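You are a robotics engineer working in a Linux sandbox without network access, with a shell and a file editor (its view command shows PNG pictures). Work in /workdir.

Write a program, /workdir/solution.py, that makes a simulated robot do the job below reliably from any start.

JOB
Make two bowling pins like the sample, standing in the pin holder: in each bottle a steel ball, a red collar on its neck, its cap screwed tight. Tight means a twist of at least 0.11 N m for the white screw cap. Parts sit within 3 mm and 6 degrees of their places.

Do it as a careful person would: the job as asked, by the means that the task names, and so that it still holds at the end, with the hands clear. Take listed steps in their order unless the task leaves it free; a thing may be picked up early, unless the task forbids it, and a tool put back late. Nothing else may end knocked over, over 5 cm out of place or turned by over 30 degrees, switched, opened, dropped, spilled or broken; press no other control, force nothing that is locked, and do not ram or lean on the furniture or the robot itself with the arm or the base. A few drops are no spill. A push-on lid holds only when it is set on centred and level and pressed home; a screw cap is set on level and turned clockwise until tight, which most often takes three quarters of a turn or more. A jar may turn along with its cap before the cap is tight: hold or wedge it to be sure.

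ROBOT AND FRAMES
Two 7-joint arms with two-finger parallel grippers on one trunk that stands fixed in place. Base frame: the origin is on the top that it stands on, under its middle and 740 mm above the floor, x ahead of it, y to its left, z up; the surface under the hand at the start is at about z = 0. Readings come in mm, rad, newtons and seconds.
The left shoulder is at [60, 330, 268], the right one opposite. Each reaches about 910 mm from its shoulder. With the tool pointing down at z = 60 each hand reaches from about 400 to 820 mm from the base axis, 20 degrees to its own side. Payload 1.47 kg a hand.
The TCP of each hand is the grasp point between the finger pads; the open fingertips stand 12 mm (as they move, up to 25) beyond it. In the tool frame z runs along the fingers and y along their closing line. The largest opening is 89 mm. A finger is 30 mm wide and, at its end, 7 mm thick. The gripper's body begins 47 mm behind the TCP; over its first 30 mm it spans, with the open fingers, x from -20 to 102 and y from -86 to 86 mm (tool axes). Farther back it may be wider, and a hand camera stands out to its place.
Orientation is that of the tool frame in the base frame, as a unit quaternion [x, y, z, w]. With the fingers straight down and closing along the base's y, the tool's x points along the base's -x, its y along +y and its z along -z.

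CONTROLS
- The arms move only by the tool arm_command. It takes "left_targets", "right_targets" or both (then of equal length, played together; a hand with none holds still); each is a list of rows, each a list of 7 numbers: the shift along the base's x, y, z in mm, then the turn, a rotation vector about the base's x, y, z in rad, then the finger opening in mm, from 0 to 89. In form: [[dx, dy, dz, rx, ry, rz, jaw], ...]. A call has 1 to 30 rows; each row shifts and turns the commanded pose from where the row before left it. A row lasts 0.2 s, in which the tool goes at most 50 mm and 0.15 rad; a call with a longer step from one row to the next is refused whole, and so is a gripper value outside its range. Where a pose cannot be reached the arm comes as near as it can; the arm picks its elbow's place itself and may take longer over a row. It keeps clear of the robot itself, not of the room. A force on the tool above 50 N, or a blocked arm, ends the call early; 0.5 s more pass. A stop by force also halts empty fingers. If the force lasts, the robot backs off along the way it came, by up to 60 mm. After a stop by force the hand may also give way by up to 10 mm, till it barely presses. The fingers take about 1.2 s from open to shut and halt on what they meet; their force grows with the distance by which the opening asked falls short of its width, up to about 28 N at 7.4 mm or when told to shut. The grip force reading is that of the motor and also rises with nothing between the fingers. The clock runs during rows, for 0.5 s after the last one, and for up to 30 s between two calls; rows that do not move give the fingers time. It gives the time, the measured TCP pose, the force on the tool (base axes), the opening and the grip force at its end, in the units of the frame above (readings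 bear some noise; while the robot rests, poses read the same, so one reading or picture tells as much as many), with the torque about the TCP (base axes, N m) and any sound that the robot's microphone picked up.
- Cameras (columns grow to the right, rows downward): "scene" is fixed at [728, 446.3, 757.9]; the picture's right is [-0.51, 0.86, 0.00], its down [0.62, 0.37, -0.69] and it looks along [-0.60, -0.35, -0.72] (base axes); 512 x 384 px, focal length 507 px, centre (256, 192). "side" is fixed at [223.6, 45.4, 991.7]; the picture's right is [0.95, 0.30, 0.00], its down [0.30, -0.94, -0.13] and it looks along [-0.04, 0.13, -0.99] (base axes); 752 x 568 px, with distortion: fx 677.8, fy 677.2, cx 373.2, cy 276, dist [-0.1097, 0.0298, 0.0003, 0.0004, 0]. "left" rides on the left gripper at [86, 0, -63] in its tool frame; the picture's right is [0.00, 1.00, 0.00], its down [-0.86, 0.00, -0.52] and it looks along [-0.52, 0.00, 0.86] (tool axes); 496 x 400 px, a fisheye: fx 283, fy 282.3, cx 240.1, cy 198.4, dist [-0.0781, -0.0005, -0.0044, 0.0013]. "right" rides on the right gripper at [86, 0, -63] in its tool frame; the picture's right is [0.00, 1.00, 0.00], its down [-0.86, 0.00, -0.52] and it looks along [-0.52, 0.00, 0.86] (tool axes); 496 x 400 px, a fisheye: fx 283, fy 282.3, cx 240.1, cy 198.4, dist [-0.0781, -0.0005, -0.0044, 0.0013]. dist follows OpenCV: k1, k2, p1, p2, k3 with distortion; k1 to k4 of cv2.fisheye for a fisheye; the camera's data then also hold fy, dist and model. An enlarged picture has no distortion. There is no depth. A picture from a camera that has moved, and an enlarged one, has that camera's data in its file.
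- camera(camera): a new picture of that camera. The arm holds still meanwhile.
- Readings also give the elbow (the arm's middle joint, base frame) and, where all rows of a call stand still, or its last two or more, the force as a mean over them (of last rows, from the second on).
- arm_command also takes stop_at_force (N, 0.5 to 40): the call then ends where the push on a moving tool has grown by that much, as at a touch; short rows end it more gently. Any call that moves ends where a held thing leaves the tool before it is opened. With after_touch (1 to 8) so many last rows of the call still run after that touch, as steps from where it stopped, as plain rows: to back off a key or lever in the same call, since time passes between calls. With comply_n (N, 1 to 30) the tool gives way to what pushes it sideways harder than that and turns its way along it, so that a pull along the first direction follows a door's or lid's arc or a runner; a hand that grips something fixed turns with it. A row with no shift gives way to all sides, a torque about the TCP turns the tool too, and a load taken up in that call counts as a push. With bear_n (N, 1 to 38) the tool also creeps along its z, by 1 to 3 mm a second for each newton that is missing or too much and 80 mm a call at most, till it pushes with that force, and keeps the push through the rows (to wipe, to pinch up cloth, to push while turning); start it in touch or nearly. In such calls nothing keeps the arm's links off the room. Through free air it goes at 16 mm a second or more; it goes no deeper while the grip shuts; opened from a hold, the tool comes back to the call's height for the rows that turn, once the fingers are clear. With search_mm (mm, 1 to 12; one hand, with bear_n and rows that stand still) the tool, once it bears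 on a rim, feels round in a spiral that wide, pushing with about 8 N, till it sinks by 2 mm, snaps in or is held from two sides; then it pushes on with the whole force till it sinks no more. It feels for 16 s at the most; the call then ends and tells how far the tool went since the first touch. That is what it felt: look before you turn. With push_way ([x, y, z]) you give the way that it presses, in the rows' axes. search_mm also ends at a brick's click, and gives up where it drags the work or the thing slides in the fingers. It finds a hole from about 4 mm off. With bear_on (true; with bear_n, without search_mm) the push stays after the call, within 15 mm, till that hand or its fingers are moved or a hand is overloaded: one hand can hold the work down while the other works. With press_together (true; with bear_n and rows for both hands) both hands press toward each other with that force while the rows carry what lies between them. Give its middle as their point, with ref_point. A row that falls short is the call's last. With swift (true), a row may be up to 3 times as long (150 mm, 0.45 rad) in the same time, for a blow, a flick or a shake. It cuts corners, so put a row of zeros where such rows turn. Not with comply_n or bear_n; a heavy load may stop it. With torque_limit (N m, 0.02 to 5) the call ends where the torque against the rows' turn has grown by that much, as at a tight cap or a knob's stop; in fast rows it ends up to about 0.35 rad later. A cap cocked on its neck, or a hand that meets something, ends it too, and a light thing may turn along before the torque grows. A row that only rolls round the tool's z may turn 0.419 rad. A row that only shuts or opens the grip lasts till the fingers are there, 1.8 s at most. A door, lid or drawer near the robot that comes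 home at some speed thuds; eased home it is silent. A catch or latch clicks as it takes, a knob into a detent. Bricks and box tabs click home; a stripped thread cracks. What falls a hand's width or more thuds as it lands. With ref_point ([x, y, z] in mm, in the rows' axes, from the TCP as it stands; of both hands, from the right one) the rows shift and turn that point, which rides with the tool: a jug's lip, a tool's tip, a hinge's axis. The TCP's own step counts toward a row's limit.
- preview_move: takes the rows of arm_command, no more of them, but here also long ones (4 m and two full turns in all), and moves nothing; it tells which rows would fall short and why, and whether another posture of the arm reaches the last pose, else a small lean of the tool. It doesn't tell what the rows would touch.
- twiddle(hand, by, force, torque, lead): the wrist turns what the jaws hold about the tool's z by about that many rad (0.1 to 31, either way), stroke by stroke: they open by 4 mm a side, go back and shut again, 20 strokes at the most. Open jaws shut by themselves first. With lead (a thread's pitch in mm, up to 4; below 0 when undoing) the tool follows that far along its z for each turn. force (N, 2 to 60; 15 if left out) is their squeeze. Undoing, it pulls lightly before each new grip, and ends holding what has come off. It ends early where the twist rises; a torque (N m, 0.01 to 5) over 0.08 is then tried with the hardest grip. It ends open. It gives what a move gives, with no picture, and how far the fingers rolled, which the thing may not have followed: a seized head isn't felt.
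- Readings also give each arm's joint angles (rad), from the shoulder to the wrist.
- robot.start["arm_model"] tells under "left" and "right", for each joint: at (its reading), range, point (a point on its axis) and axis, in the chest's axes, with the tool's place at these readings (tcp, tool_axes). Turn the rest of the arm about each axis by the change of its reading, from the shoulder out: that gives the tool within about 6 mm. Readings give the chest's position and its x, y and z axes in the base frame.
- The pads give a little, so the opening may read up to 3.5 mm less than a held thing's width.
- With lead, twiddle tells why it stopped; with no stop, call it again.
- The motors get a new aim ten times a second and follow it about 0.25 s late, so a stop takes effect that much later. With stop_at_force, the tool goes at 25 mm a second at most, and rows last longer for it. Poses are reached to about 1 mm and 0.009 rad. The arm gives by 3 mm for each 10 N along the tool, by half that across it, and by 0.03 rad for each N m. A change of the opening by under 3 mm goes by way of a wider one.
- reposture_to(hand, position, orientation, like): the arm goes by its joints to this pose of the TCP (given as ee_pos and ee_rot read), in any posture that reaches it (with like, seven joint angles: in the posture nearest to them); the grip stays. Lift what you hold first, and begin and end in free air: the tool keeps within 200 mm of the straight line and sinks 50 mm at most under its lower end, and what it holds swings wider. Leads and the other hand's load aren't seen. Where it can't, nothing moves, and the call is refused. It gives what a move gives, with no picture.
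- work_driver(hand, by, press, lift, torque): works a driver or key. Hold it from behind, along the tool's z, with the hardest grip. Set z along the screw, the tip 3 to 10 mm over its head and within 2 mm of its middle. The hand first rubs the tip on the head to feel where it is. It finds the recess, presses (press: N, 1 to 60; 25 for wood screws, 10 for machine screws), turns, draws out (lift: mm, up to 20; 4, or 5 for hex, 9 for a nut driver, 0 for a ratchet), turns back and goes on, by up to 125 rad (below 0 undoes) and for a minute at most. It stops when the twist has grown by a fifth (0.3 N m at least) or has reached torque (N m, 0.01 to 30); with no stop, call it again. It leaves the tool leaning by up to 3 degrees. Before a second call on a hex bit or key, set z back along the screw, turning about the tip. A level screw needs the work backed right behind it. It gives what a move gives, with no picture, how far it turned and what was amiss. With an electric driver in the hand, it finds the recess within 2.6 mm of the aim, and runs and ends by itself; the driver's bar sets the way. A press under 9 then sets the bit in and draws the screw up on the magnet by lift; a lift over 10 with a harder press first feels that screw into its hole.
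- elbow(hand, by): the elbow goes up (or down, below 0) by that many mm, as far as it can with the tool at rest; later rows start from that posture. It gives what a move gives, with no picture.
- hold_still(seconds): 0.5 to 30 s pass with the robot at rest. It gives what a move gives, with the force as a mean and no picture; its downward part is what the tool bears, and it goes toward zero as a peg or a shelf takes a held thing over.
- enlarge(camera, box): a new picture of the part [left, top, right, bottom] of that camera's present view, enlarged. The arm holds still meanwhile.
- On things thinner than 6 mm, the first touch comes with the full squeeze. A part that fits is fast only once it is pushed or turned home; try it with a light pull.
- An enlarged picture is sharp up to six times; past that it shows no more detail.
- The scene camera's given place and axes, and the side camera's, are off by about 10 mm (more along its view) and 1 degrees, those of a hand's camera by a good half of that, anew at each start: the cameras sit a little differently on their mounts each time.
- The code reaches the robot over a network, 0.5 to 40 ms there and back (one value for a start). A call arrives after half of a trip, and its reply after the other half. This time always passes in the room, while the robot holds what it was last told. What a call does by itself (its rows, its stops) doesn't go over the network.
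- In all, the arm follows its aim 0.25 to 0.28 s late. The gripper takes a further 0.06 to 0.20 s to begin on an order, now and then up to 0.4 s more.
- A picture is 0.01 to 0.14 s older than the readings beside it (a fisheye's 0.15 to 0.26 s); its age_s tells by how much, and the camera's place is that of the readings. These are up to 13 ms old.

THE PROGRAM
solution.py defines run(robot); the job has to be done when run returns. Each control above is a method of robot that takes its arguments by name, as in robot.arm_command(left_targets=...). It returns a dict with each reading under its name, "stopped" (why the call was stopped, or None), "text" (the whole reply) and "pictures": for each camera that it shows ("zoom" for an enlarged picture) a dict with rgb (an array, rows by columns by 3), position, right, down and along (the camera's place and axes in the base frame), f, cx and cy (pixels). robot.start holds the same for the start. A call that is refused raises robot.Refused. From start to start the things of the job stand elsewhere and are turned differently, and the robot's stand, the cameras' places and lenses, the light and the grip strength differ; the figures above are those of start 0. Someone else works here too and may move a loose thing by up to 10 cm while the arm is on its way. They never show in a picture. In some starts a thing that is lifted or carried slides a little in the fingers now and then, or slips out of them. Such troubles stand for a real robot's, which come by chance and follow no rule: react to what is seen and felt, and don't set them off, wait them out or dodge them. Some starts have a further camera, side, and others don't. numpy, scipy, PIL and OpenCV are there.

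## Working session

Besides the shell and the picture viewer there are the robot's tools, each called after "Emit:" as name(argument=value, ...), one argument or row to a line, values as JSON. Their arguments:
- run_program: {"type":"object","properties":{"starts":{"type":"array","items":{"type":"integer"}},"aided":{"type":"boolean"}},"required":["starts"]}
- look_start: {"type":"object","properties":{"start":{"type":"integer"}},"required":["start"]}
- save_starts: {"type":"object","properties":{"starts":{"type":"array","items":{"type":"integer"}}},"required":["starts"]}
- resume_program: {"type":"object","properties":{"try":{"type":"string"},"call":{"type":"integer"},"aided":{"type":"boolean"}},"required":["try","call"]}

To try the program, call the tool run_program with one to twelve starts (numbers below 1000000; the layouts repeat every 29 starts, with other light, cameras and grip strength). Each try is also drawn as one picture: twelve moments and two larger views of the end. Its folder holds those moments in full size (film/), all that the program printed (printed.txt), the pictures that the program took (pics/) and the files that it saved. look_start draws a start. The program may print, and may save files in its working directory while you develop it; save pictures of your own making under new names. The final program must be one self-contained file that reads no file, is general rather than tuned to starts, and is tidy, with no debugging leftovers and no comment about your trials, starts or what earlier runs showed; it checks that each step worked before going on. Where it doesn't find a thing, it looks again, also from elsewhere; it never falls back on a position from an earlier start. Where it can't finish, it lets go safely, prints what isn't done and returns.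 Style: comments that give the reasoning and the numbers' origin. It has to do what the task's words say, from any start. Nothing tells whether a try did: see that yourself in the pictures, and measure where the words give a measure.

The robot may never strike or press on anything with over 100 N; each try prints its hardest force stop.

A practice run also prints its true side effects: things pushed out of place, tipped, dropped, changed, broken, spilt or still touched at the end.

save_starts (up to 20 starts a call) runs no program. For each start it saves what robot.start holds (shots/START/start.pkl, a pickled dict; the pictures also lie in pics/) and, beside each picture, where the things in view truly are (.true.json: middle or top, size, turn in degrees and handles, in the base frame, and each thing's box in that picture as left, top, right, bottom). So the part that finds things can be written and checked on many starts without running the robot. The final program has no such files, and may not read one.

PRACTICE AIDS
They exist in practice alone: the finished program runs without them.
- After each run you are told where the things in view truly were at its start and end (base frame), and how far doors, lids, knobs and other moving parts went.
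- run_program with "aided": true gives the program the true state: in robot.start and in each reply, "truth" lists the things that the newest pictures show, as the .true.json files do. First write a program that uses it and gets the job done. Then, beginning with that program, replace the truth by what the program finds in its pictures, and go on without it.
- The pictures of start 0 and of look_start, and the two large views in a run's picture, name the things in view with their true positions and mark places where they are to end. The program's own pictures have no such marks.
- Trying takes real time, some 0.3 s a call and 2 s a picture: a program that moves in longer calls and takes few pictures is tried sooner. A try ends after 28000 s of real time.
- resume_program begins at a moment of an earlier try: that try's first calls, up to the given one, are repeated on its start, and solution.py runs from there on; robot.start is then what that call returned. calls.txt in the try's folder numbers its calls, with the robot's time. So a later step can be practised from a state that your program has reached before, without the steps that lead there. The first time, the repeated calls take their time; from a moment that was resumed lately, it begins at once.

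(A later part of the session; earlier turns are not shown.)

```bash
cd /workdir; cat src/a_head.py src/e_rig.py src/f_plan.py
```

```text
"""Make two bowling pins: bottle into the holder, ball in, collar on, cap screwed tight.

The hand cameras survey the table and are calibrated from those same pictures. Each part
is measured again from close by just before it is taken, and once more in the fingers.
The holder does not grip a bottle, so one hand holds it while the other tightens the cap.
Lengths are in mm, angles in rad, and all places are in the base frame.
"""
import heapq
import time
from dataclasses import dataclass

import cv2
import numpy as np
from scipy import ndimage
from scipy.linalg import block_diag
from scipy.spatial.distance import cdist
from scipy.spatial.transform import Rotation

HANDS = ('left', 'right')
OTHER = {'left': 'right', 'right': 'left'}
UP = np.array([0.0, 0.0, 1.0])


class Setback(Exception):
    """A step did not work; the job looks at the table again and tries anew."""


def unit(v):
    return v / (np.linalg.norm(v, axis=-1, keepdims=True) + 1e-12)


def flat_gap(a, b):
    """Horizontal distance between two places."""
    return float(np.hypot(a[0] - b[0], a[1] - b[1]))


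def rot_z(a):
    c, s, o = np.cos(a), np.sin(a), np.zeros(np.shape(a))
    return np.stack([c, -s, o, s, c, o, o, o, o + 1], -1).reshape(np.shape(a) + (3, 3))


def rot_y(a):
    c, s, o = np.cos(a), np.sin(a), np.zeros(np.shape(a))
    return np.stack([c, o, s, o, o + 1, o, -s, o, c], -1).reshape(np.shape(a) + (3, 3))


def tool_down(yaw, lean=0.0):
    """Tool axes with a level closing line. The camera faces along yaw; a positive lean
    swings the fingers from straight down toward that direction."""
    return rot_z(yaw) @ rot_y(np.pi - lean)


# ---------------------------------------------------------------- the robot

OPEN = 89.0
# The first six joints of an idle arm: out of the other's way and clear of the walls. The left
# foot stands right by the work, so that shoulder's bulge is turned away from it.
PARKED = {'left': [-2.7, 0.05, 2.0, 1.9, 0, 1.25], 'right': [-0.15, -0.4, 0, 2.14, 0, 1.4]}


class Rig:
    """The two arms and their cameras."""

    def __init__(self, robot, table):
        self.robot, self.table, self.last = robot, table, robot.start
        self.jaw = {hand: min(OPEN, self.width(hand)) for hand in HANDS}
        self.held = dict.fromkeys(HANDS)  # the part in each hand, with its pose in the tool frame
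        self.lens = {hand: Lens() for hand in HANDS}
        self.refused = {hand: [] for hand in HANDS}  # legs that the robot would not make

    def call(self, name, **arguments):
        reply = getattr(self.robot, name)(**arguments)
        if 'left_ee_pos' in reply:
            self.last = reply
        for hand, part in self.held.items():
            if part and self.width(hand) < 2 * RADIUS[part.kind] - 7:
                self.held[hand] = None
                raise Setback(f'the {part.kind} slipped out of the {hand} hand')
        return reply

    def pose(self, hand):
        return np.array(self.last[hand + '_ee_pos']), Rotation.from_quat(self.last[hand + '_ee_rot']).as_matrix()

    def load(self, hand):
        """The held part, in the base frame."""
        (pos, axes), held = self.pose(hand), self.held[hand]
        return Part(held.kind, pos + axes @ held.pos, axes @ held.axes)

    def joints(self, hand):
        return np.array(self.last[hand + '_joint angles'])

    def width(self, hand):
        return self.last[hand + '_gripper_width']

    def spheres(self, hand, q=None, opening=None, pad=22):
        """The whole arm with its gripper, as it stands or in a given posture. The links
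        are padded by the margin at which the robot itself halts the other arm."""
        centres, radii = arm_spheres(hand, self.joints(hand) if q is None else q)
        pos, axes = self.pose(hand) if q is None else tool_pose(hand, q)
        tool = gripper_spheres(self.width(hand) if opening is None else opening)
        return np.vstack([np.c_[centres[0], radii + pad], np.c_[tool[:, :3] @ axes.T + pos, tool[:, 3]]])

    def space(self, hand, opening, held=None, without=(), other=None):
        """The room round an arm; unless its spheres are given, the other arm is parked."""
        tool = gripper_spheres(opening)
        if held:
            tool = np.vstack([tool, np.c_[held.world(SPHERES[held.kind][:, :3]), SPHERES[held.kind][:, 3]]])
        if other is None:
            other = self.spheres(OTHER[hand], self.parked(OTHER[hand]))
        return Space(hand, tool, self.table.blocks(without), np.vstack([other, self.table.domes]), self.table.walls())

    def hop(self, hand, goal, halvings=1):
        """One checked leg. The robot refuses wide swings, so those are tried in halves."""
        start, (pos, axes) = self.joints(hand), tool_pose(hand, goal)
        try:
            reply = self.call('reposture_to', hand=hand, position=pos.tolist(), like=goal.tolist(),
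                              orientation=Rotation.from_matrix(axes).as_quat().tolist())
        except self.robot.Refused:
            self.refused[hand].append((start, goal))
            return halvings and self.hop(hand, (start + goal) / 2, halvings - 1) and self.hop(hand, goal, halvings - 1)
        if reply['stopped']:
            raise Setback(f'the {hand} arm was stopped on its way: {reply["stopped"]}')
        return True

    def travel(self, hand, *goals):
        """Go by the joints, along a checked route, to the first of the postures that there is a way to."""
        for goal in goals:
            for _ in range(4):
                space = self.space(hand, self.width(hand), self.held[hand], other=self.spheres(OTHER[hand]))
                route = plan_route(space, self.joints(hand), goal, self.refused[hand])
                if route is None:
                    break
                if all(self.hop(hand, q) for q in route):
                    return
        raise Setback(f'no free way for the {hand} arm')

    def parked(self, hand):
        return np.r_[PARKED[hand], np.clip(self.joints(hand)[6], -2.6, 2.6)]

    def park(self, hand):
        if abs(self.parked(hand) - self.joints(hand)).max() > 0.22:
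            self.travel(hand, self.parked(hand))

    def rows(self, hand, steps, **options):
        """Play steps (shift and turn) with the opening as it was last asked."""
        rows = [[*map(float, step), float(self.jaw[hand])] for step in steps]
        return self.call('arm_command', **{hand + '_targets': rows}, **options)

    def grip(self, hand, opening):
        self.jaw[hand] = opening
        self.rows(hand, np.zeros((1, 6)))

    def line(self, hand, pos, axes, step):
        start, start_axes = self.pose(hand)
        turn = np.zeros(3) if axes is None else Rotation.from_matrix(axes @ start_axes.T).as_rotvec()
        count = int(min(28, max(np.linalg.norm(pos - start) / step, np.linalg.norm(turn) / 0.12) + 1))
        return [np.r_[pos - start, turn] / count] * count + [np.zeros(6)]

    def move(self, hand, pos, axes=None, step=30.0):
        """A straight move through free air. A wide turn may end some millimetres off, and is then made good."""
        for _ in range(2):
            stopped = self.rows(hand, self.line(hand, pos, axes, step))['stopped']
            if stopped:
                raise Setback(f'the {hand} hand was stopped: {stopped}')
            if np.linalg.norm(self.pose(hand)[0] - pos) < 6:
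                return
        raise Setback(f'the {hand} hand cannot reach that far')

    def reaches(self, hand, pos):
        """Whether the robot itself would let the tool go straight to that place."""
        rows = [[*map(float, pos - self.pose(hand)[0]), 0, 0, 0, self.jaw[hand]]]
        return f'{hand} hand would fall short' not in self.call('preview_move', **{hand + '_targets': rows})

    def feel(self, hand, pos, axes, force):
        """A slow straight move that ends at a touch; tells whether it got there."""
        stopped = self.rows(hand, self.line(hand, pos, axes, 4.5), stop_at_force=force)['stopped']
        return np.linalg.norm(self.pose(hand)[0] - pos) < (4 if stopped else 7)

    def align(self, hand, pos, within):
        """Moves end up to two millimetres off. The readings are exact, but the joints
        go in steps of nearly a millimetre, so there is no gain in trying for long."""
        for _ in range(5):
            error = pos - self.pose(hand)[0]
            if np.linalg.norm(error * [1, 1, 0.4]) < within:
                return
            self.rows(hand, [np.r_[0.7 * error, 0, 0, 0], np.zeros(6)])

    def press(self, hand, force, down_to):
        """Creep straight down till the tool is at that height or bears on something."""
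        for _ in range(8):
            before = self.pose(hand)[0][2]
            self.rows(hand, np.zeros((8, 6)), bear_n=force, push_way=[0, 0, -1])
            if not down_to < self.pose(hand)[0][2] < before - 1:
                return

    def open_bearing(self, hand, opening, force):
        rows = [[0] * 6 + [float(jaw)] for jaw in [self.jaw[hand]] * 3 + [opening] * 6]
        self.jaw[hand] = opening
        self.call('arm_command', **{hand + '_targets': rows}, bear_n=force, push_way=[0, 0, -1])

    def view(self, hand, picture):
        robot = np.vstack([POST] + [self.spheres(h, pad=0) for h in HANDS])
        return View(picture, self.lens[hand], robot, self.pose(hand)[1])

    def look(self, hand, at=None):
        """A picture from a hand at rest; with `at`, enlarged to just hold those points."""
        time.sleep(0.3)  # a picture is up to 0.26 s old
        if at is None:
            return self.view(hand, self.call('camera', camera=hand)['pictures'][hand])
        (pos, axes), wide = self.pose(hand), self.robot.start['pictures'][hand]
        start_axes = Rotation.from_quat(self.robot.start[hand + '_ee_rot']).as_matrix()
        pixels = View(wide, self.lens[hand], None, start_axes).project(
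            (at - pos) @ axes @ start_axes.T + self.robot.start[hand + '_ee_pos'])
        size = np.array(np.shape(wide['rgb'])[1::-1])
        half = min(np.ptp(pixels, axis=0).max() / 2 + 14, size.min() / 2)
        middle = np.clip((pixels.min(0) + pixels.max(0)) / 2, half, size - half)
        box = [int(v) for v in np.r_[middle - half, middle + half]]
        return self.view(hand, self.call('enlarge', camera=hand, box=box)['pictures']['zoom'])


# ---------------------------------------------------------------- grips

APPROACH = 85.0  # how far back along the fingers a part is looked at before it is taken
LIFT = 14.0  # how far it is raised straight up before the hand draws back again
TIP_CLEARANCE = {'cap': 4.0, 'collar': 2.0, 'ball': 1.0}  # above the part's underside
RELEASE = 14.0  # how much wider than a part the fingers open to let go
BOTTLE_GRIP = 6.0  # above its middle: still on the straight wall, and well over the holder


@dataclass
class Grip:
    """A way to hold a part: the tool's pose in the part's frame, and the opening to come in with."""
    pos: np.ndarray
    axes: np.ndarray
    lean: float
    opening: float
    cost: float

    def on(self, part):
        return part.world(self.pos), part.axes @ self.axes

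    def holding(self, kind):
        return Part(kind, -self.pos @ self.axes, self.axes.T)


def grip_point(kind, lean, lift=0.0):
    """Where the part's middle lies in the tool frame. Low parts are taken with the fingertips
    just off the table, or `lift` higher; the more the tool leans, the nearer to their low corner."""
    up, sine, side = tool_down(0, lean)[2], abs(np.sin(lean)), np.sign(lean)
    if kind == 'bottle':
        return np.array([0, 0, 12 + lift]) - BOTTLE_GRIP * up
    tip, height = fingertip(2 * RADIUS[kind]), HALF_HEIGHT[kind] - TIP_CLEARANCE[kind] - lift
    if kind == 'ball':  # it shoots out unless its middle is well on the pads: equally far from both edges
        inset = height / (np.cos(lean) + sine)
        return np.array([side * (FINGER_HALF_WIDTH - inset), 0, tip - inset])
    inset = min(FINGER_HALF_WIDTH, 2.5 / max(sine, 1e-3))
    return np.array([side * (FINGER_HALF_WIDTH - inset), 0, tip]) + (height - inset * sine) * up


def grips(rig, hand, part):
    """For each turn and lean of the tool the best way to set the fingers round a part, cheapest first."""
    width, ways = 2 * RADIUS[part.kind], []
    lifts = {'bottle': {0: 0, 4: 1}, 'ball': {0: 0, 1.5: 1.5, 3: 5, 4: 8}}.get(part.kind, {0: 0, 2: 1, 4: 2})  # with their costs
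    asides = {'bottle': [0], 'ball': [0, -5, 5, -9, 9]}.get(part.kind, [0, -6, 6])
    for lean in np.radians([0, -15, -30, -45, 15, 30] + ([-60, -75] if part.tilt > 0.8 else [])):
        for yaw in np.radians(np.arange(0, 360, 18)):
            axes = tool_down(yaw, lean)
            world = part.axes @ axes
            # A leaning tool has less of the pads on the part, and sees less if its camera dips.
            cost = 2.5 * abs(world[2, 1]) + (1 + world[2, 2]) * 4 + abs(lean) * (2 if lean > 0 else 0.8)
            if world[2, 2] < -0.68 and abs(world[2, 1]) < 0.4:
                ways += [(len(ways), axes, aside * rot_z(yaw)[:, 0] - axes @ grip_point(part.kind, lean, lift), lean,
                          cost + lifts[lift] + abs(aside) / 8) for lift in lifts for aside in ([0] if lean else asides)]
    family, axes, pos, lean, cost = map(np.array, zip(*ways))
    poses = part.world(pos), part.axes @ axes
    # Shutting fingers may nudge a loose neighbour aside, but must not scrape on anything fixed.
    shuts = rig.space(hand, width, without=rig.table.loose).tool_gaps(*poses) > 0.3
    found = {}
    for opening, extra in ((width + 20, 0.0), (width + 10, 0.7)):
        space = rig.space(hand, opening, without=[part])
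        clear = sum(space.tool_gaps(*poses, wider) > 0.3 for wider in (0, 2, 5, 9))
        for i in np.flatnonzero(shuts & (clear > 0)):
            grip = Grip(pos[i], axes[i], lean[i], opening, cost[i] + extra + (3.0, 1.4, 0.5, 0.0)[clear[i] - 1])
            found[family[i]] = min(found.get(family[i], grip), grip, key=lambda g: g.cost)
    return sorted(found.values(), key=lambda g: g.cost)


def plan_taking(rig, part, onward, failed):
    """The cheapest hand, grip and posture to take a part with. `onward(hand, held)` plans
    how to set it down again from that grip, and gives the cost first, or None. Grips like
    the `failed` ones (each a tool pose) cost more."""
    options = [(hand, grip) for hand in HANDS if flat_gap(part.pos, SHOULDER[hand]) < 830 for grip in grips(rig, hand, part)]
    for _, grip in options:
        pos, axes = grip.on(part)
        grip.cost += 3 * sum(flat_gap(pos, old[0]) < 30 and abs(axes - old[1]).max() < 0.5 for old in failed)
    best, later, feasible = (np.inf, None), {}, 0
    for hand, grip in sorted(options, key=lambda option: option[1].cost):
        if grip.cost + 1.0 > best[0] or feasible > 24:
            break
        pos, axes = grip.on(part)
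        if later.get((hand, grip.lean), 0) is None:
            continue
        way = [pos - APPROACH * axes[:, 2], pos - APPROACH / 2 * axes[:, 2], pos, pos + LIFT * UP]
        found = best_posture(rig.space(hand, grip.opening, without=[part]), [(at, axes) for at in way], rig.joints(hand))
        if found:
            if (hand, grip.lean) not in later:
                later[hand, grip.lean] = onward(hand, grip.holding(part.kind))
            if later[hand, grip.lean] is not None:
                feasible += 1
                best = min(best, (grip.cost + found[0] + later[hand, grip.lean][0], (hand, grip, found[1][0])),
                           key=lambda plan: plan[0])
    return best[1]


def upright(held, yaw):
    """Tool axes that stand a held part upright, with the camera facing along yaw."""
    return tool_down(yaw, np.arctan2(-held.axis[0], -held.axis[2]))


def tipped(axes):
    """Tool axes at which a collar or cap is hooked over the neck: tipped toward the plumb line, or past it."""
    return axes @ rot_y(-0.33 if axes[2, 0] > 0.1 else 0.33)


def withdrawn(pos, axes):
    """Where the hand goes after letting go: back along its fingers, and a little up."""
    return pos - 60 * axes[:, 2] + 25 * UP


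def plan_setting(rig, hand, held, seat, hover, without, hooked=False):
    """The cost, and the best few postures from which to lower a held part by `hover` onto `seat`."""
    space, found = rig.space(hand, 2 * RADIUS[held.kind] + RELEASE, without=without), []
    for yaw in np.radians(np.arange(0, 360, 30)):
        axes = upright(held, yaw)
        pos = seat - axes @ held.pos
        way = [(pos + hover * UP, axes), (pos, axes), (withdrawn(pos, axes), axes)]
        if hooked:  # from straight above, the camera would see nothing of the neck under the part
            ahead, sight = rot_z(yaw)[:, 0], axes @ (held.pos - CAMERA_AT)
            way[0] = way[0][0] + max(0, 34 - 40 * (sight @ ahead) / -sight[2]) * ahead, axes
            way.insert(1, (seat + (MEETS[held.kind] - HOME[held.kind]) * UP - tipped(axes) @ held.pos, tipped(axes)))
        if held.kind != 'bottle' or space.tool_gaps(pos, axes) > 6:  # it may have slid in the fingers
            found.append(best_posture(space, way, rig.joints(hand)))
    found = sorted(filter(None, found), key=lambda pair: pair[0])
    return (found[0][0], [q[0] for _, q in found[:3]]) if found else None


def plan_looking(rig, point, lean, camera_height):
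    """The hand and posture that best look at a point: straight down on it, or without a lean aslant."""
    found = []
    for hand in HANDS:
        space = rig.space(hand, rig.width(hand))
        for yaw in np.radians(np.arange(0, 360, 30)):
            axes = tool_down(yaw, lean)
            pos = np.r_[point[:2], camera_height] - axes @ (CAMERA_AT * [bool(lean), 1, 1])
            best = best_posture(space, [(pos, axes)], rig.joints(hand))
            found += [(best[0] + flat_gap(rig.pose(hand)[0], point) / 200, hand, best[1][0])] if best else []
    if not found:
        raise Setback('no hand can look at the pin')
    return min(found, key=lambda way: way[0])[1:]


HOLD_OPENING, CAP_OPENING = 62.0, 43.0
OVER_CAP = 65.0  # from this far above its grip the hand looks at a cap that it is to turn


def plan_holding(space, place, carry):
    """Ways to take a standing bottle from the side, below its shoulder, and to bring it through
    the shifts in `carry`: cost, the postures on the way, and the tool's pose. Cheapest first."""
    holds = []
    for yaw in np.radians(np.arange(0, 360, 15)):
        for lean, height in ((-1.35, 57), (-1.35, 66), (-1.15, 64)):
            axes = tool_down(yaw, lean)
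            pos = np.r_[place[:2], height] - 13 * axes[:, 2]
            way = [withdrawn(pos, axes), pos - 50 * axes[:, 2], pos] + [pos + shift for shift in carry]
            found = space.tool_gaps(np.array(way[2:]), axes).min() > 8 and best_posture(space, [(at, axes) for at in way])
            if found:
                holds.append((*found, (pos, axes)))
                break
    return sorted(holds, key=lambda hold: hold[0])


def cap_grip(cap, yaw, above=0.0):
    axes = tool_down(yaw)
    return cap + above * UP - axes @ grip_point('cap', 0), axes


def sweep(hand, cap, yaw, posture):
    """The yaws, to both sides of the given one, at which the arm reaches a cap, and its postures."""
    found = {yaw: posture}
    for step in (0.2, -0.2):
        at, q = yaw, posture
        while abs(at - yaw) < 3 and (q := nearest_posture(hand, *cap_grip(cap, at + step), q)) is not None:
            at += step
            if q[3] > 0.75 and abs(q[6]) < 2.85:  # short of the straight elbow and the roll's ends
                found[at] = q
    return np.array(sorted(found)), np.array([found[at] for at in sorted(found)])


@dataclass
class Screwing:
    """One hand turns a cap from above, between two yaws, while the other holds the bottle."""
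    hand: str
    above: np.ndarray
    yaws: tuple
    beside: np.ndarray
    hold: tuple
    carry: list


def plan_screwing(rig, pin):
    """The postures that give the longest strokes. Right in front of an arm's foot there is no room
    for both hands; there the holding hand lifts the pin out and brings it before the holder."""
    along, across, _ = rig.table.holder.axes.T
    front = 80 * np.sign(across[0]) * across
    for carry in ([], [22 * UP, 22 * UP + front, front - 100 * pin.side * along]):
        cap, plans = pin.part('cap').pos + (carry[-1] if carry else 0), []
        for hand in HANDS:
            other, space, tops = OTHER[hand], rig.space(hand, CAP_OPENING, without=[pin]), []
            for yaw in np.radians(np.arange(0, 360, 30)):
                top = best_posture(space, [cap_grip(cap, yaw, OVER_CAP), cap_grip(cap, yaw)])
                tops += [(*top, yaw)] if top else []
            for top_cost, top, yaw in sorted(tops, key=lambda top: top[0])[:2]:
                yaws, turning = sweep(hand, cap, yaw, top[1])
                links = np.vstack([rig.spheres(hand, rig.parked(hand))] + [rig.spheres(hand, q)[:len(LINK_OF)] for q in top])
                for hold_cost, hold, pose in plan_holding(rig.space(other, HOLD_OPENING, None, [pin], links), pin.place, carry)[:8]:
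                    space = rig.space(hand, CAP_OPENING, None, [pin], rig.spheres(other, hold[-1], 2 * RADIUS['bottle']))
                    runs, count = ndimage.label((space.gaps(turning) >= ROW_ROOM + [0, 6, 5]).all(1))
                    run = np.flatnonzero(runs == 1 + np.argmax(np.bincount(runs)[1:])) if count else []
                    if len(run) > 4:
                        run = run[max(0, len(run) // 2 - 7):][:15]  # 2.8 rad at most, which one call can turn
                        ends = tuple(yaws[run[[0, -1]]])
                        above = nearest_posture(hand, *cap_grip(cap, np.mean(ends), OVER_CAP), turning[run[len(run) // 2]])
                        if above is not None:
                            plans.append((top_cost + hold_cost + 60 / len(run), Screwing(hand, above, ends, hold[0], pose, carry)))
        if plans:  # after a setback another one is tried
            return sorted(plans, key=lambda plan: plan[0])[3 * pin.setbacks % len(plans)][1]
    return None
```

```bash
cd /workdir; cat src/d_find.py
```

```text
# ---------------------------------------------------------------- the things

# All sizes were measured from calibrated pictures. Flat things: half sizes and top height.
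SLABS = {'board': ((250.25, 100.15), 6.0), 'holder': ((80, 35), 24.0), 'strip': ((70, 20), 18.0)}
HOLE_OFFSET, HOLE_RADIUS, HOLE_FLOOR = 43.0, 20.7, 12.0
SAMPLE_BLOCK_TOP = 30.0
# The parts as convex pieces turned from profiles: (radius, height above the part's middle).
PROFILES = {
    'bottle': [[(15.5, -56), (19, -54), (20, -49), (20, 8), (19.5, 12), (18.6, 18), (17.1, 24), (15.7, 28)], [(11.4, 28), (11.9, 44), (11.9, 53), (11.4, 56)]],
    'cap': [[(15.7, -9.5), (15.9, -7.7), (15.75, 8.4), (14.7, 9.5)]],
    'collar': [[(18.5, -5), (18.5, 5)]],
    'ball': [[(7.9 * np.cos(a), 7.9 * np.sin(a)) for a in np.linspace(-1.45, 1.45, 15)]]}
SOLIDS = {kind: [np.vstack([circle(*knot) for knot in piece]) for piece in pieces] for kind, pieces in PROFILES.items()}
RADIUS = {'bottle': 20.0, 'cap': 15.5, 'collar': 18.5, 'ball': 8.0}
HALF_HEIGHT = {'bottle': 56.0, 'cap': 9.5, 'collar': 5.0, 'ball': 8.0}
MOUTH_RADIUS, NECK_RADIUS, BORE = 9.7, 11.9, 12.7  # the bore is that of a collar
STEPS = ('bottle', 'ball', 'collar', 'cap')  # in the order in which they go in; then the cap is tightened
# Heights of a part's middle in the holder: where it first meets its place, and where it is home.
# The ball is let go in the mouth, with the fingertips on its rim.
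# A cap rests on the thread, and sinks as it is screwed on.
MEETS = {'bottle': 80.0, 'ball': 132.0, 'collar': 129.0, 'cap': 133.5}
HOME = {'bottle': 68.0, 'ball': 131.0, 'collar': 101.0, 'cap': 122.0}
TIGHT_CAP_HEIGHT = 118.0
# The same parts as spheres, for keeping a carried one clear of things.
SPHERES = {'bottle': chain((0, 0, -37, 20), (0, 0, 10, 20), (0, 0, 44, 12)), 'ball': np.array([[0, 0, 0, 8.0]]),
           'cap': np.c_[circle(6, 0, count=6), [9] * 6], 'collar': np.c_[circle(13, 0, count=8), [4.8] * 8]}


class Thing:
    """A thing's kind and pose. Slabs have their origin on the table, parts in their middle.
    `behind` lists parts that may hide it in a picture."""

    def __init__(self, kind, pos, axes=np.eye(3), behind=()):
        self.kind, self.pos, self.axes, self.behind = kind, np.array(pos, float), axes, behind

    def world(self, points):
        return np.asarray(points, float) @ self.axes.T + self.pos


class Slab(Thing):
    def outlines(self, view):
        half, top = SLABS[self.kind]
        if self.kind == 'board':
            return [silhouette(view, self.solids()[0], 8, 'light', -1)]
        holes = (-HOLE_OFFSET, HOLE_OFFSET) if self.kind == 'holder' else ()
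        return [polygon(self.world(rectangle(half, top)), 4, 'light')] + [
            polygon(self.world(circle(HOLE_RADIUS, top, (x, 0))), 3, 'light', -1) for x in holes]

    def solids(self):
        half, top = SLABS[self.kind]
        return [self.world(np.vstack([rectangle(half, 0), rectangle(half, top)]))]

    def covers(self, points, margin=0.0):
        return (abs(((points - self.pos) @ self.axes)[..., :2]) < np.add(SLABS[self.kind][0], margin)).all(-1)

    def blocks(self):
        half, top = SLABS[self.kind]
        return [block(self.pos, top, half=half, yaw=np.arctan2(self.axes[1, 0], self.axes[0, 0]))]


class Part(Thing):
    @property
    def axis(self):
        return self.axes[:, 2]

    @property
    def tilt(self):
        return float(np.arccos(np.clip(self.axis[2], -1, 1)))

    def solids(self):
        return [self.world(solid) for solid in SOLIDS[self.kind]]

    def holds(self, point, margin=6.0):
        local = (point - self.pos) @ self.axes
        return np.hypot(*local[:2]) < RADIUS[self.kind] + margin and abs(local[2]) < HALF_HEIGHT[self.kind] + margin

    def blocks(self):
        tops = [solid[:, 2].max() for solid in self.solids()]
        if self.tilt > 0.8:
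            return [block(self.pos, max(tops), half=(HALF_HEIGHT[self.kind], RADIUS[self.kind]),
                          yaw=np.arctan2(self.axis[1], self.axis[0]))]
        return [block(self.pos, top, max(knot[0] for knot in piece)) for top, piece in zip(tops, PROFILES[self.kind])]

    def outlines(self, view):
        """From afar only the silhouette's hue tells; an enlarged picture shows every edge."""
        sharp = view.fisheye is None
        shade = 'colour' if sharp else {'collar': 'redness', 'ball': 'steel'}.get(self.kind, 'whiteness')
        spacing = 0.8 if sharp else max(1.2, np.linalg.norm(self.pos - view.pos) / 100)
        solids, half = self.solids(), HALF_HEIGHT[self.kind]
        facing = unit(view.pos - self.world([0, 0, half])) @ self.axis
        found = [silhouette(view, solid, spacing, shade) for solid in solids]
        if self.kind == 'bottle':
            found = [edge.only(overlap(view, edge.points, other) < -1) for edge, other in zip(found, solids[::-1])]
            if facing > (0.15 if sharp else 0.5):
                found.append(polygon(self.world(circle(MOUTH_RADIUS, half)), spacing, 'light', -1))
        if self.kind == 'cap' and not sharp:  # its side may take on the wood's hue, but its top stays bright
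            found.append(polygon(self.world(circle(RADIUS['cap'], half)), spacing, 'light'))
        if self.kind == 'collar':  # one sees through it where both ends of the bore are open
            ends = [self.world(circle(BORE, side * half)) for side in (1, -1)]
            for end, other in zip(ends, ends[::-1]):
                edge = polygon(end, spacing, shade, -1)
                found.append(edge.only(overlap(view, edge.points, other) > 0))
        return found


# ---------------------------------------------------------------- finding them

def plane(xs, ys):
    return np.stack(np.meshgrid(xs, ys, [0.0], indexing='ij'), -1)[:, :, 0]


CELL = 2.5
GRID = plane(np.arange(-60, 600, CELL), np.arange(-320, 800, CELL))  # the table within reach


def top_views(views, shades, height):
    """Maps of the table at a height: each shade's mean over the views that see the spot,
    and the number of those views."""
    points = (GRID + np.multiply.outer(height, UP)).astype(np.float32)
    total = 0
    for view in views:
        values = view.sample(np.dstack([view.reach()] + [view.shade(name) for name in shades]), points)
        seen = values[..., :1] > np.linalg.norm(points - view.pos.astype(np.float32), axis=-1, keepdims=True)
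        values[..., 0] = 1
        total = total + values * seen
    return np.moveaxis(total[..., 1:] / np.maximum(total[..., :1], 1), 2, 0), total[..., 0]


def disc(outer, inner=-1.0):
    span = np.arange(-int(outer / CELL), int(outer / CELL) + 1) * CELL
    distance = np.hypot(*np.meshgrid(span, span))
    return ((distance <= outer) & (distance > inner)).astype(np.uint8)


def mean_over(image, shape):
    return cv2.filter2D(image, -1, shape.astype(np.float32) / shape.sum(), borderType=cv2.BORDER_REPLICATE)


def spot(image, inner, outer):
    """By how much a disc stands out from a ring around it."""
    return mean_over(image, disc(inner)) - mean_over(image, disc(outer + 5, outer))


def peaks(score, least, apart, most=6):
    """Grid indices of the highest separate peaks."""
    score, found = score.copy(), []
    while len(found) < most and score.max() > least:
        found.append(np.unravel_index(score.argmax(), score.shape))
        score[np.linalg.norm(GRID - GRID[found[-1]], axis=-1) < apart] = 0
    return found


def find_slab(kind, light, seen, allowed):
    """The place and turn at which the slab's rim stands out most from the band around it."""
    sign, count = -1 if kind == 'board' else 1, int(np.hypot(*SLABS[kind][0]) / CELL / 2) + 5
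    # Clipped to the range from board to wood, so that black or white things count no more.
    light = np.clip(light, *np.percentile(light[seen > 2], [20, 75]))[::2, ::2].astype(np.float32)
    offsets = plane(*[np.arange(-count, count + 1) * 2 * CELL] * 2)
    found = []
    for yaw in np.radians(np.arange(0, 180, 3)):
        slab = Slab(kind, np.zeros(3), rot_z(yaw))
        inner, edge, outer = (slab.covers(offsets, margin) for margin in (-15, 0, 15))
        score = sign * (mean_over(light, edge & ~inner) - mean_over(light, outer & ~edge))
        score[~allowed[::2, ::2]] = -np.inf
        slab.pos = GRID[::2, ::2].reshape(-1, 3)[score.argmax()]
        found.append((score.max(), slab))
    return max(found, key=lambda pair: pair[0])[1]


def calibrate(views):
    """Find the flat things, and from their known sizes the cameras' true places and colours."""
    (light,), seen = top_views(views, ['log light'], SLABS['board'][1])
    board = find_slab('board', light, seen, seen > 3)
    (light,), seen = top_views(views, ['log light'], SLABS['holder'][1])
    holder = find_slab('holder', light, seen, board.covers(GRID, -20))
    strip = find_slab('strip', light, seen, board.covers(GRID, -20) & ~holder.covers(GRID, 20))
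    lenses = list(dict.fromkeys(view.lens for view in views))
    flat = freedom([30, 30, 0], [0, 0, 0.1])
    fit(views, [board], [flat], (16, 12), lenses)
    if fit(views, [board, holder, strip], [flat] * 3, (8, 5, 3, 2), lenses)[0] < 0.7:
        for lens in lenses:
            lens.fix = np.zeros(6)
        raise Setback('the work board and the holder were not found')
    around = polygon(board.world(rectangle(np.add(SLABS['board'][0], 25), 0)), 6, 'light').points
    for lens in lenses:
        lens.wood = 4 + np.median(np.vstack([view.sample(view.rgb, around)[~view.hidden(around)]
                                             for view in views if view.lens is lens]), 0).astype(np.float32)
    for view in views:
        view.nearest, view.shades = None, {}
    return board, holder, strip


def tilted(azimuth, tilt):
    return rot_z(azimuth) @ rot_y(tilt)


def cloth_domes(cloth):
    """Spheres, sunk half into the table, that cover the clothes; these are up to 80 mm high."""
    left, domes = np.minimum(cv2.distanceTransform(cloth, cv2.DIST_L2, 5) * CELL, 75), []
    while left.max() > 20:
        index = np.unravel_index(left.argmax(), left.shape)
        domes.append([*GRID[index], left[index] + 5])
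        left[np.linalg.norm(GRID - GRID[index], axis=-1) < left[index]] = 0
    return np.reshape(domes, (-1, 4))


@dataclass(eq=False)
class Pin:
    """One hole of the holder: where its axis meets the table, how many steps are done there,
    and how often the next one has failed."""
    side: int
    place: np.ndarray = None
    done: int = 0
    setbacks: int = 0

    def part(self, kind):
        tight = kind == 'cap' and self.done > len(STEPS)
        return Part(kind, self.place + (TIGHT_CAP_HEIGHT if tight else HOME[kind]) * UP)

    def parts(self):
        return [self.part(kind) for kind in STEPS[:self.done] if kind != 'ball']

    def outline(self, low):
        """Points round the pin from that height up, for framing a picture."""
        return np.vstack([circle(24, height, self.place) for height in (low, 142)])


class Table:
    """What is known of the things on the table."""

    def __init__(self):
        self.slabs, self.sample, self.loose, self.domes = [], None, [], np.zeros((0, 4))
        self.pins, self.known = [Pin(-1), Pin(1)], False

    @property
    def holder(self):
        return self.slabs[1]

    def hole(self, pin):
        return self.holder.world([pin.side * HOLE_OFFSET, 0, 0])

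    def side(self, part):
        """How far a part lies along the row of the holes."""
        return (part.pos - self.holder.pos) @ self.holder.axes[:, 0]

    def walls(self):
        """The wall behind the robot, and the one at the table's left end."""
        return -170.0, self.slabs[0].pos[1] + 700 if self.slabs else 810.0

    def blocks(self, without=()):
        if not self.known:  # nothing on the table is higher than the sample
            return [block((300, 200), 150, half=(250, 500))]
        found = [block(self.sample.pos, 146, 20), block(self.sample.pos, SAMPLE_BLOCK_TOP + 2, half=(29, 29))]
        for thing in self.slabs + self.loose + [part for pin in self.pins if pin not in without for part in pin.parts()]:
            found += [] if thing in without else thing.blocks()
        return found

    def free_spots(self):
        """Places on the board with room for a hand, those that both hands reach best first."""
        board = self.slabs[0]
        spots = board.world(plane(np.arange(-210, 211, 30), np.arange(-60, 61, 30)).reshape(-1, 3))
        spots = spots[block_distance(spots, np.array(self.blocks([board]))) > 50] + SLABS['board'][1] * UP
        return sorted(spots, key=lambda spot: flat_gap(spot, (380, 120)))[:16:2]

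    def support(self, points, margin=0.0):
        """The height of what lies under the points."""
        return np.max([SLABS[slab.kind][1] * slab.covers(points, margin) for slab in self.slabs], axis=0)

    def rest(self, part):
        """Bring a fitted pose in line with gravity. A cap or collar may rest aslant on the
        board's edge, and a ball on a collar."""
        if part.kind == 'ball':
            rims = [other.pos[2] + HALF_HEIGHT['collar'] for other in self.loose
                    if other.kind == 'collar' and 8 < flat_gap(other.pos, part.pos) < RADIUS['collar'] + 2]
            floors = np.array(rims + [self.support(part.pos, margin) for margin in (-2, 2)]) + RADIUS['ball']
            part.pos[2] = floors[0] if rims else floors[np.argmin(abs(floors - part.pos[2]))]
            return
        under = self.support(circle(RADIUS[part.kind], 0, part.pos))
        level = part.tilt < 0.07 or (part.tilt < 0.5 and np.ptp(under) == 0)
        part.axes = np.eye(3) if level else tilted(np.arctan2(part.axis[1], part.axis[0]), part.tilt)
        points = np.vstack(part.solids())
        part.pos[2] -= (points[:, 2] - self.support(points, -3)).min()

    def measure(self, views, part, reaches):
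        """Fit a loose part to the pictures; gives the share of its outline that was found.
        One picture alone does not tell the height or the slant."""
        several, lies = len(views) > 1, part.tilt > 0.8
        slant = 0.2 * (several and part.kind in ('cap', 'collar'))
        height = 5 * (several and part.kind != 'bottle')
        share, count = fit(views, [part], [freedom([8, 8, height], [slant, slant, 0.2 * lies])], reaches)
        if several:
            self.rest(part)
        return share if count > 20 else 0.0

    def update(self, views):
        """Take in a survey. After the first, the holder may have been moved, with or without its pins."""
        if not self.slabs:
            self.slabs = list(calibrate(views))
        else:
            self.holder.behind = [part for pin in self.pins for part in pin.parts()]
            flat = freedom([30, 30, 0], [0, 0, 0.1])
            if fit(views, [self.holder], [flat], (8, 5, 3, 2))[0] < 0.6:
                (light,), seen = top_views(views, ['log light'], SLABS['holder'][1])
                moved = find_slab('holder', light, seen, self.holder.covers(GRID, 100))
                moved.axes = moved.axes @ (HALF_TURN if moved.axes[:, 0] @ self.holder.axes[:, 0] < 0 else np.eye(3))
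                if fit(views, [moved], [flat], (8, 5, 3, 2))[0] < 0.4:
                    raise Setback('the holder was not found')
                self.slabs[1] = moved
        self.find_parts(views)
        self.known = True

    def find_parts(self, views):
        """Find the loose parts, the sample and the clothes. A spot counts as filled where the
        views agree on a part's colour there; the part's outline then has to fit them too."""
        floor = self.support(GRID)
        (low, red, dyed), seen = top_views(views, ['white', 'red', 'dyed'], floor + 8)
        middle, neck = (top_views(views, ['white'], z)[0][0] for z in (floor + 19, 100.0))
        shoulder, collared = top_views(views, ['white', 'red'], 65.0)[0]
        if self.sample is None:  # it stands on a block, and so is the tallest
            tall = mean_over(np.minimum(shoulder, top_views(views, ['white'], 138.0)[0][0]), disc(10)) * (floor > 0)
            place = GRID.reshape(-1, 3)[tall.argmax()]
            self.sample = Part('bottle', place + (SAMPLE_BLOCK_TOP + HALF_HEIGHT['bottle']) * UP)
            fit(views, [self.sample], [freedom([8, 8, 0], [0, 0, 0])], (8, 5, 3))
        for pin in self.pins:
            pin.place = self.hole(pin)
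            stands = (shoulder + collared)[np.linalg.norm(GRID - pin.place, axis=-1) < 10].mean() > 0.6
            pin.done = max(1, pin.done) if stands else 0
        cloth = ndimage.binary_fill_holes(cv2.morphologyEx(np.uint8(dyed > 0.5), cv2.MORPH_CLOSE, disc(5)))
        cloth = cv2.morphologyEx(np.uint8(cloth), cv2.MORPH_OPEN, disc(23))
        self.domes = cloth_domes(cloth)
        # Wide pale areas are the floor beyond the table's edge.
        pale = cv2.morphologyEx(np.uint8((low > 0.4) | (seen < 2)), cv2.MORPH_OPEN, disc(32))
        free = (cloth == 0) & (cv2.dilate(pale, disc(5)) == 0) & (seen >= 2) & (GRID[..., 0] > -10)
        taken = [(self.sample.pos, 32), ((0, 0), 55)] + [(SHOULDER[hand], 70) for hand in HANDS]
        for place, radius in taken + [(pin.place, 26) for pin in self.pins if pin.done]:
            free &= np.linalg.norm(GRID[..., :2] - place[:2], axis=-1) > radius

        offsets, yaws, bars = plane(*[np.arange(-20, 21) * CELL] * 2), np.radians(np.arange(0, 180, 12)), []
        for yaw in yaws:
            along, across, _ = np.moveaxis(abs(offsets @ rot_z(yaw)), 2, 0)
            bars.append(mean_over(middle, (along < 40) & (across < 15))
                        - mean_over(middle, (along < 35) & (abs(across - 29) < 4)))
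        bar_yaw = yaws[np.argmax(bars, 0)]
        upright = np.minimum.reduce([middle, shoulder, neck])
        upright -= np.median(upright, axis=1, keepdims=True)  # the floor, which fills whole rows
        # Largest first, since a piece of a bottle would also pass for a cap or a ball.
        searches = [('bottle', False, spot(upright, 10, 33), 0.35),
                    ('bottle', True, np.max(bars, 0), 0.4),
                    ('cap', False, spot(low, 13, 21), 0.35),
                    ('collar', False, mean_over(red, disc(18, 11)) - mean_over(red, disc(27, 23)), 0.25),
                    ('ball', False, np.maximum(spot(low, 5, 10), spot(middle, 5, 10)), 0.55)]
        self.loose = []
        for kind, lies, score, least in searches:
            for index in peaks(score * free, least, 1.6 * RADIUS[kind]):
                place = GRID[index] + floor[index] * UP
                if kind != 'collar' and any(p.kind != 'collar' and p.holds(place + 10 * UP) for p in self.loose):
                    continue
                if lies:  # the neck, at one end or the other, shifts the middle toward it
                    ways = [tilted(bar_yaw[index] + turn, np.pi / 2) for turn in (0, np.pi)]
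                    tried = [Part(kind, place + RADIUS[kind] * UP + 8 * axes[:, 2], axes) for axes in ways]
                else:  # what a tall part hides in all the views looks like more of it, and shifts its spot
                    shifts = circle(12, 0, count=6) if kind == 'bottle' and score[index] > 0.5 else []
                    tried = [Part(kind, place + shift + HALF_HEIGHT[kind] * UP) for shift in [0, *shifts]]
                shares = [self.measure(views, part, (8, 5, 3, 2) if kind == 'bottle' else (4, 3, 2)) for part in tried]
                # A ball is too small for its outline to tell much, so there the spot decides. Less
                # evidence will do as long as the job still lacks a part of that kind.
                evidence = score[index] - 0.17 if kind == 'ball' else max(shares)
                if evidence > (0.47 if self.lacks(kind) else 0.55):
                    self.loose.append(tried[int(np.argmax(shares))])

    def lacks(self, kind):
        return sum(pin.done <= STEPS.index(kind) for pin in self.pins) > sum(part.kind == kind for part in self.loose)
```

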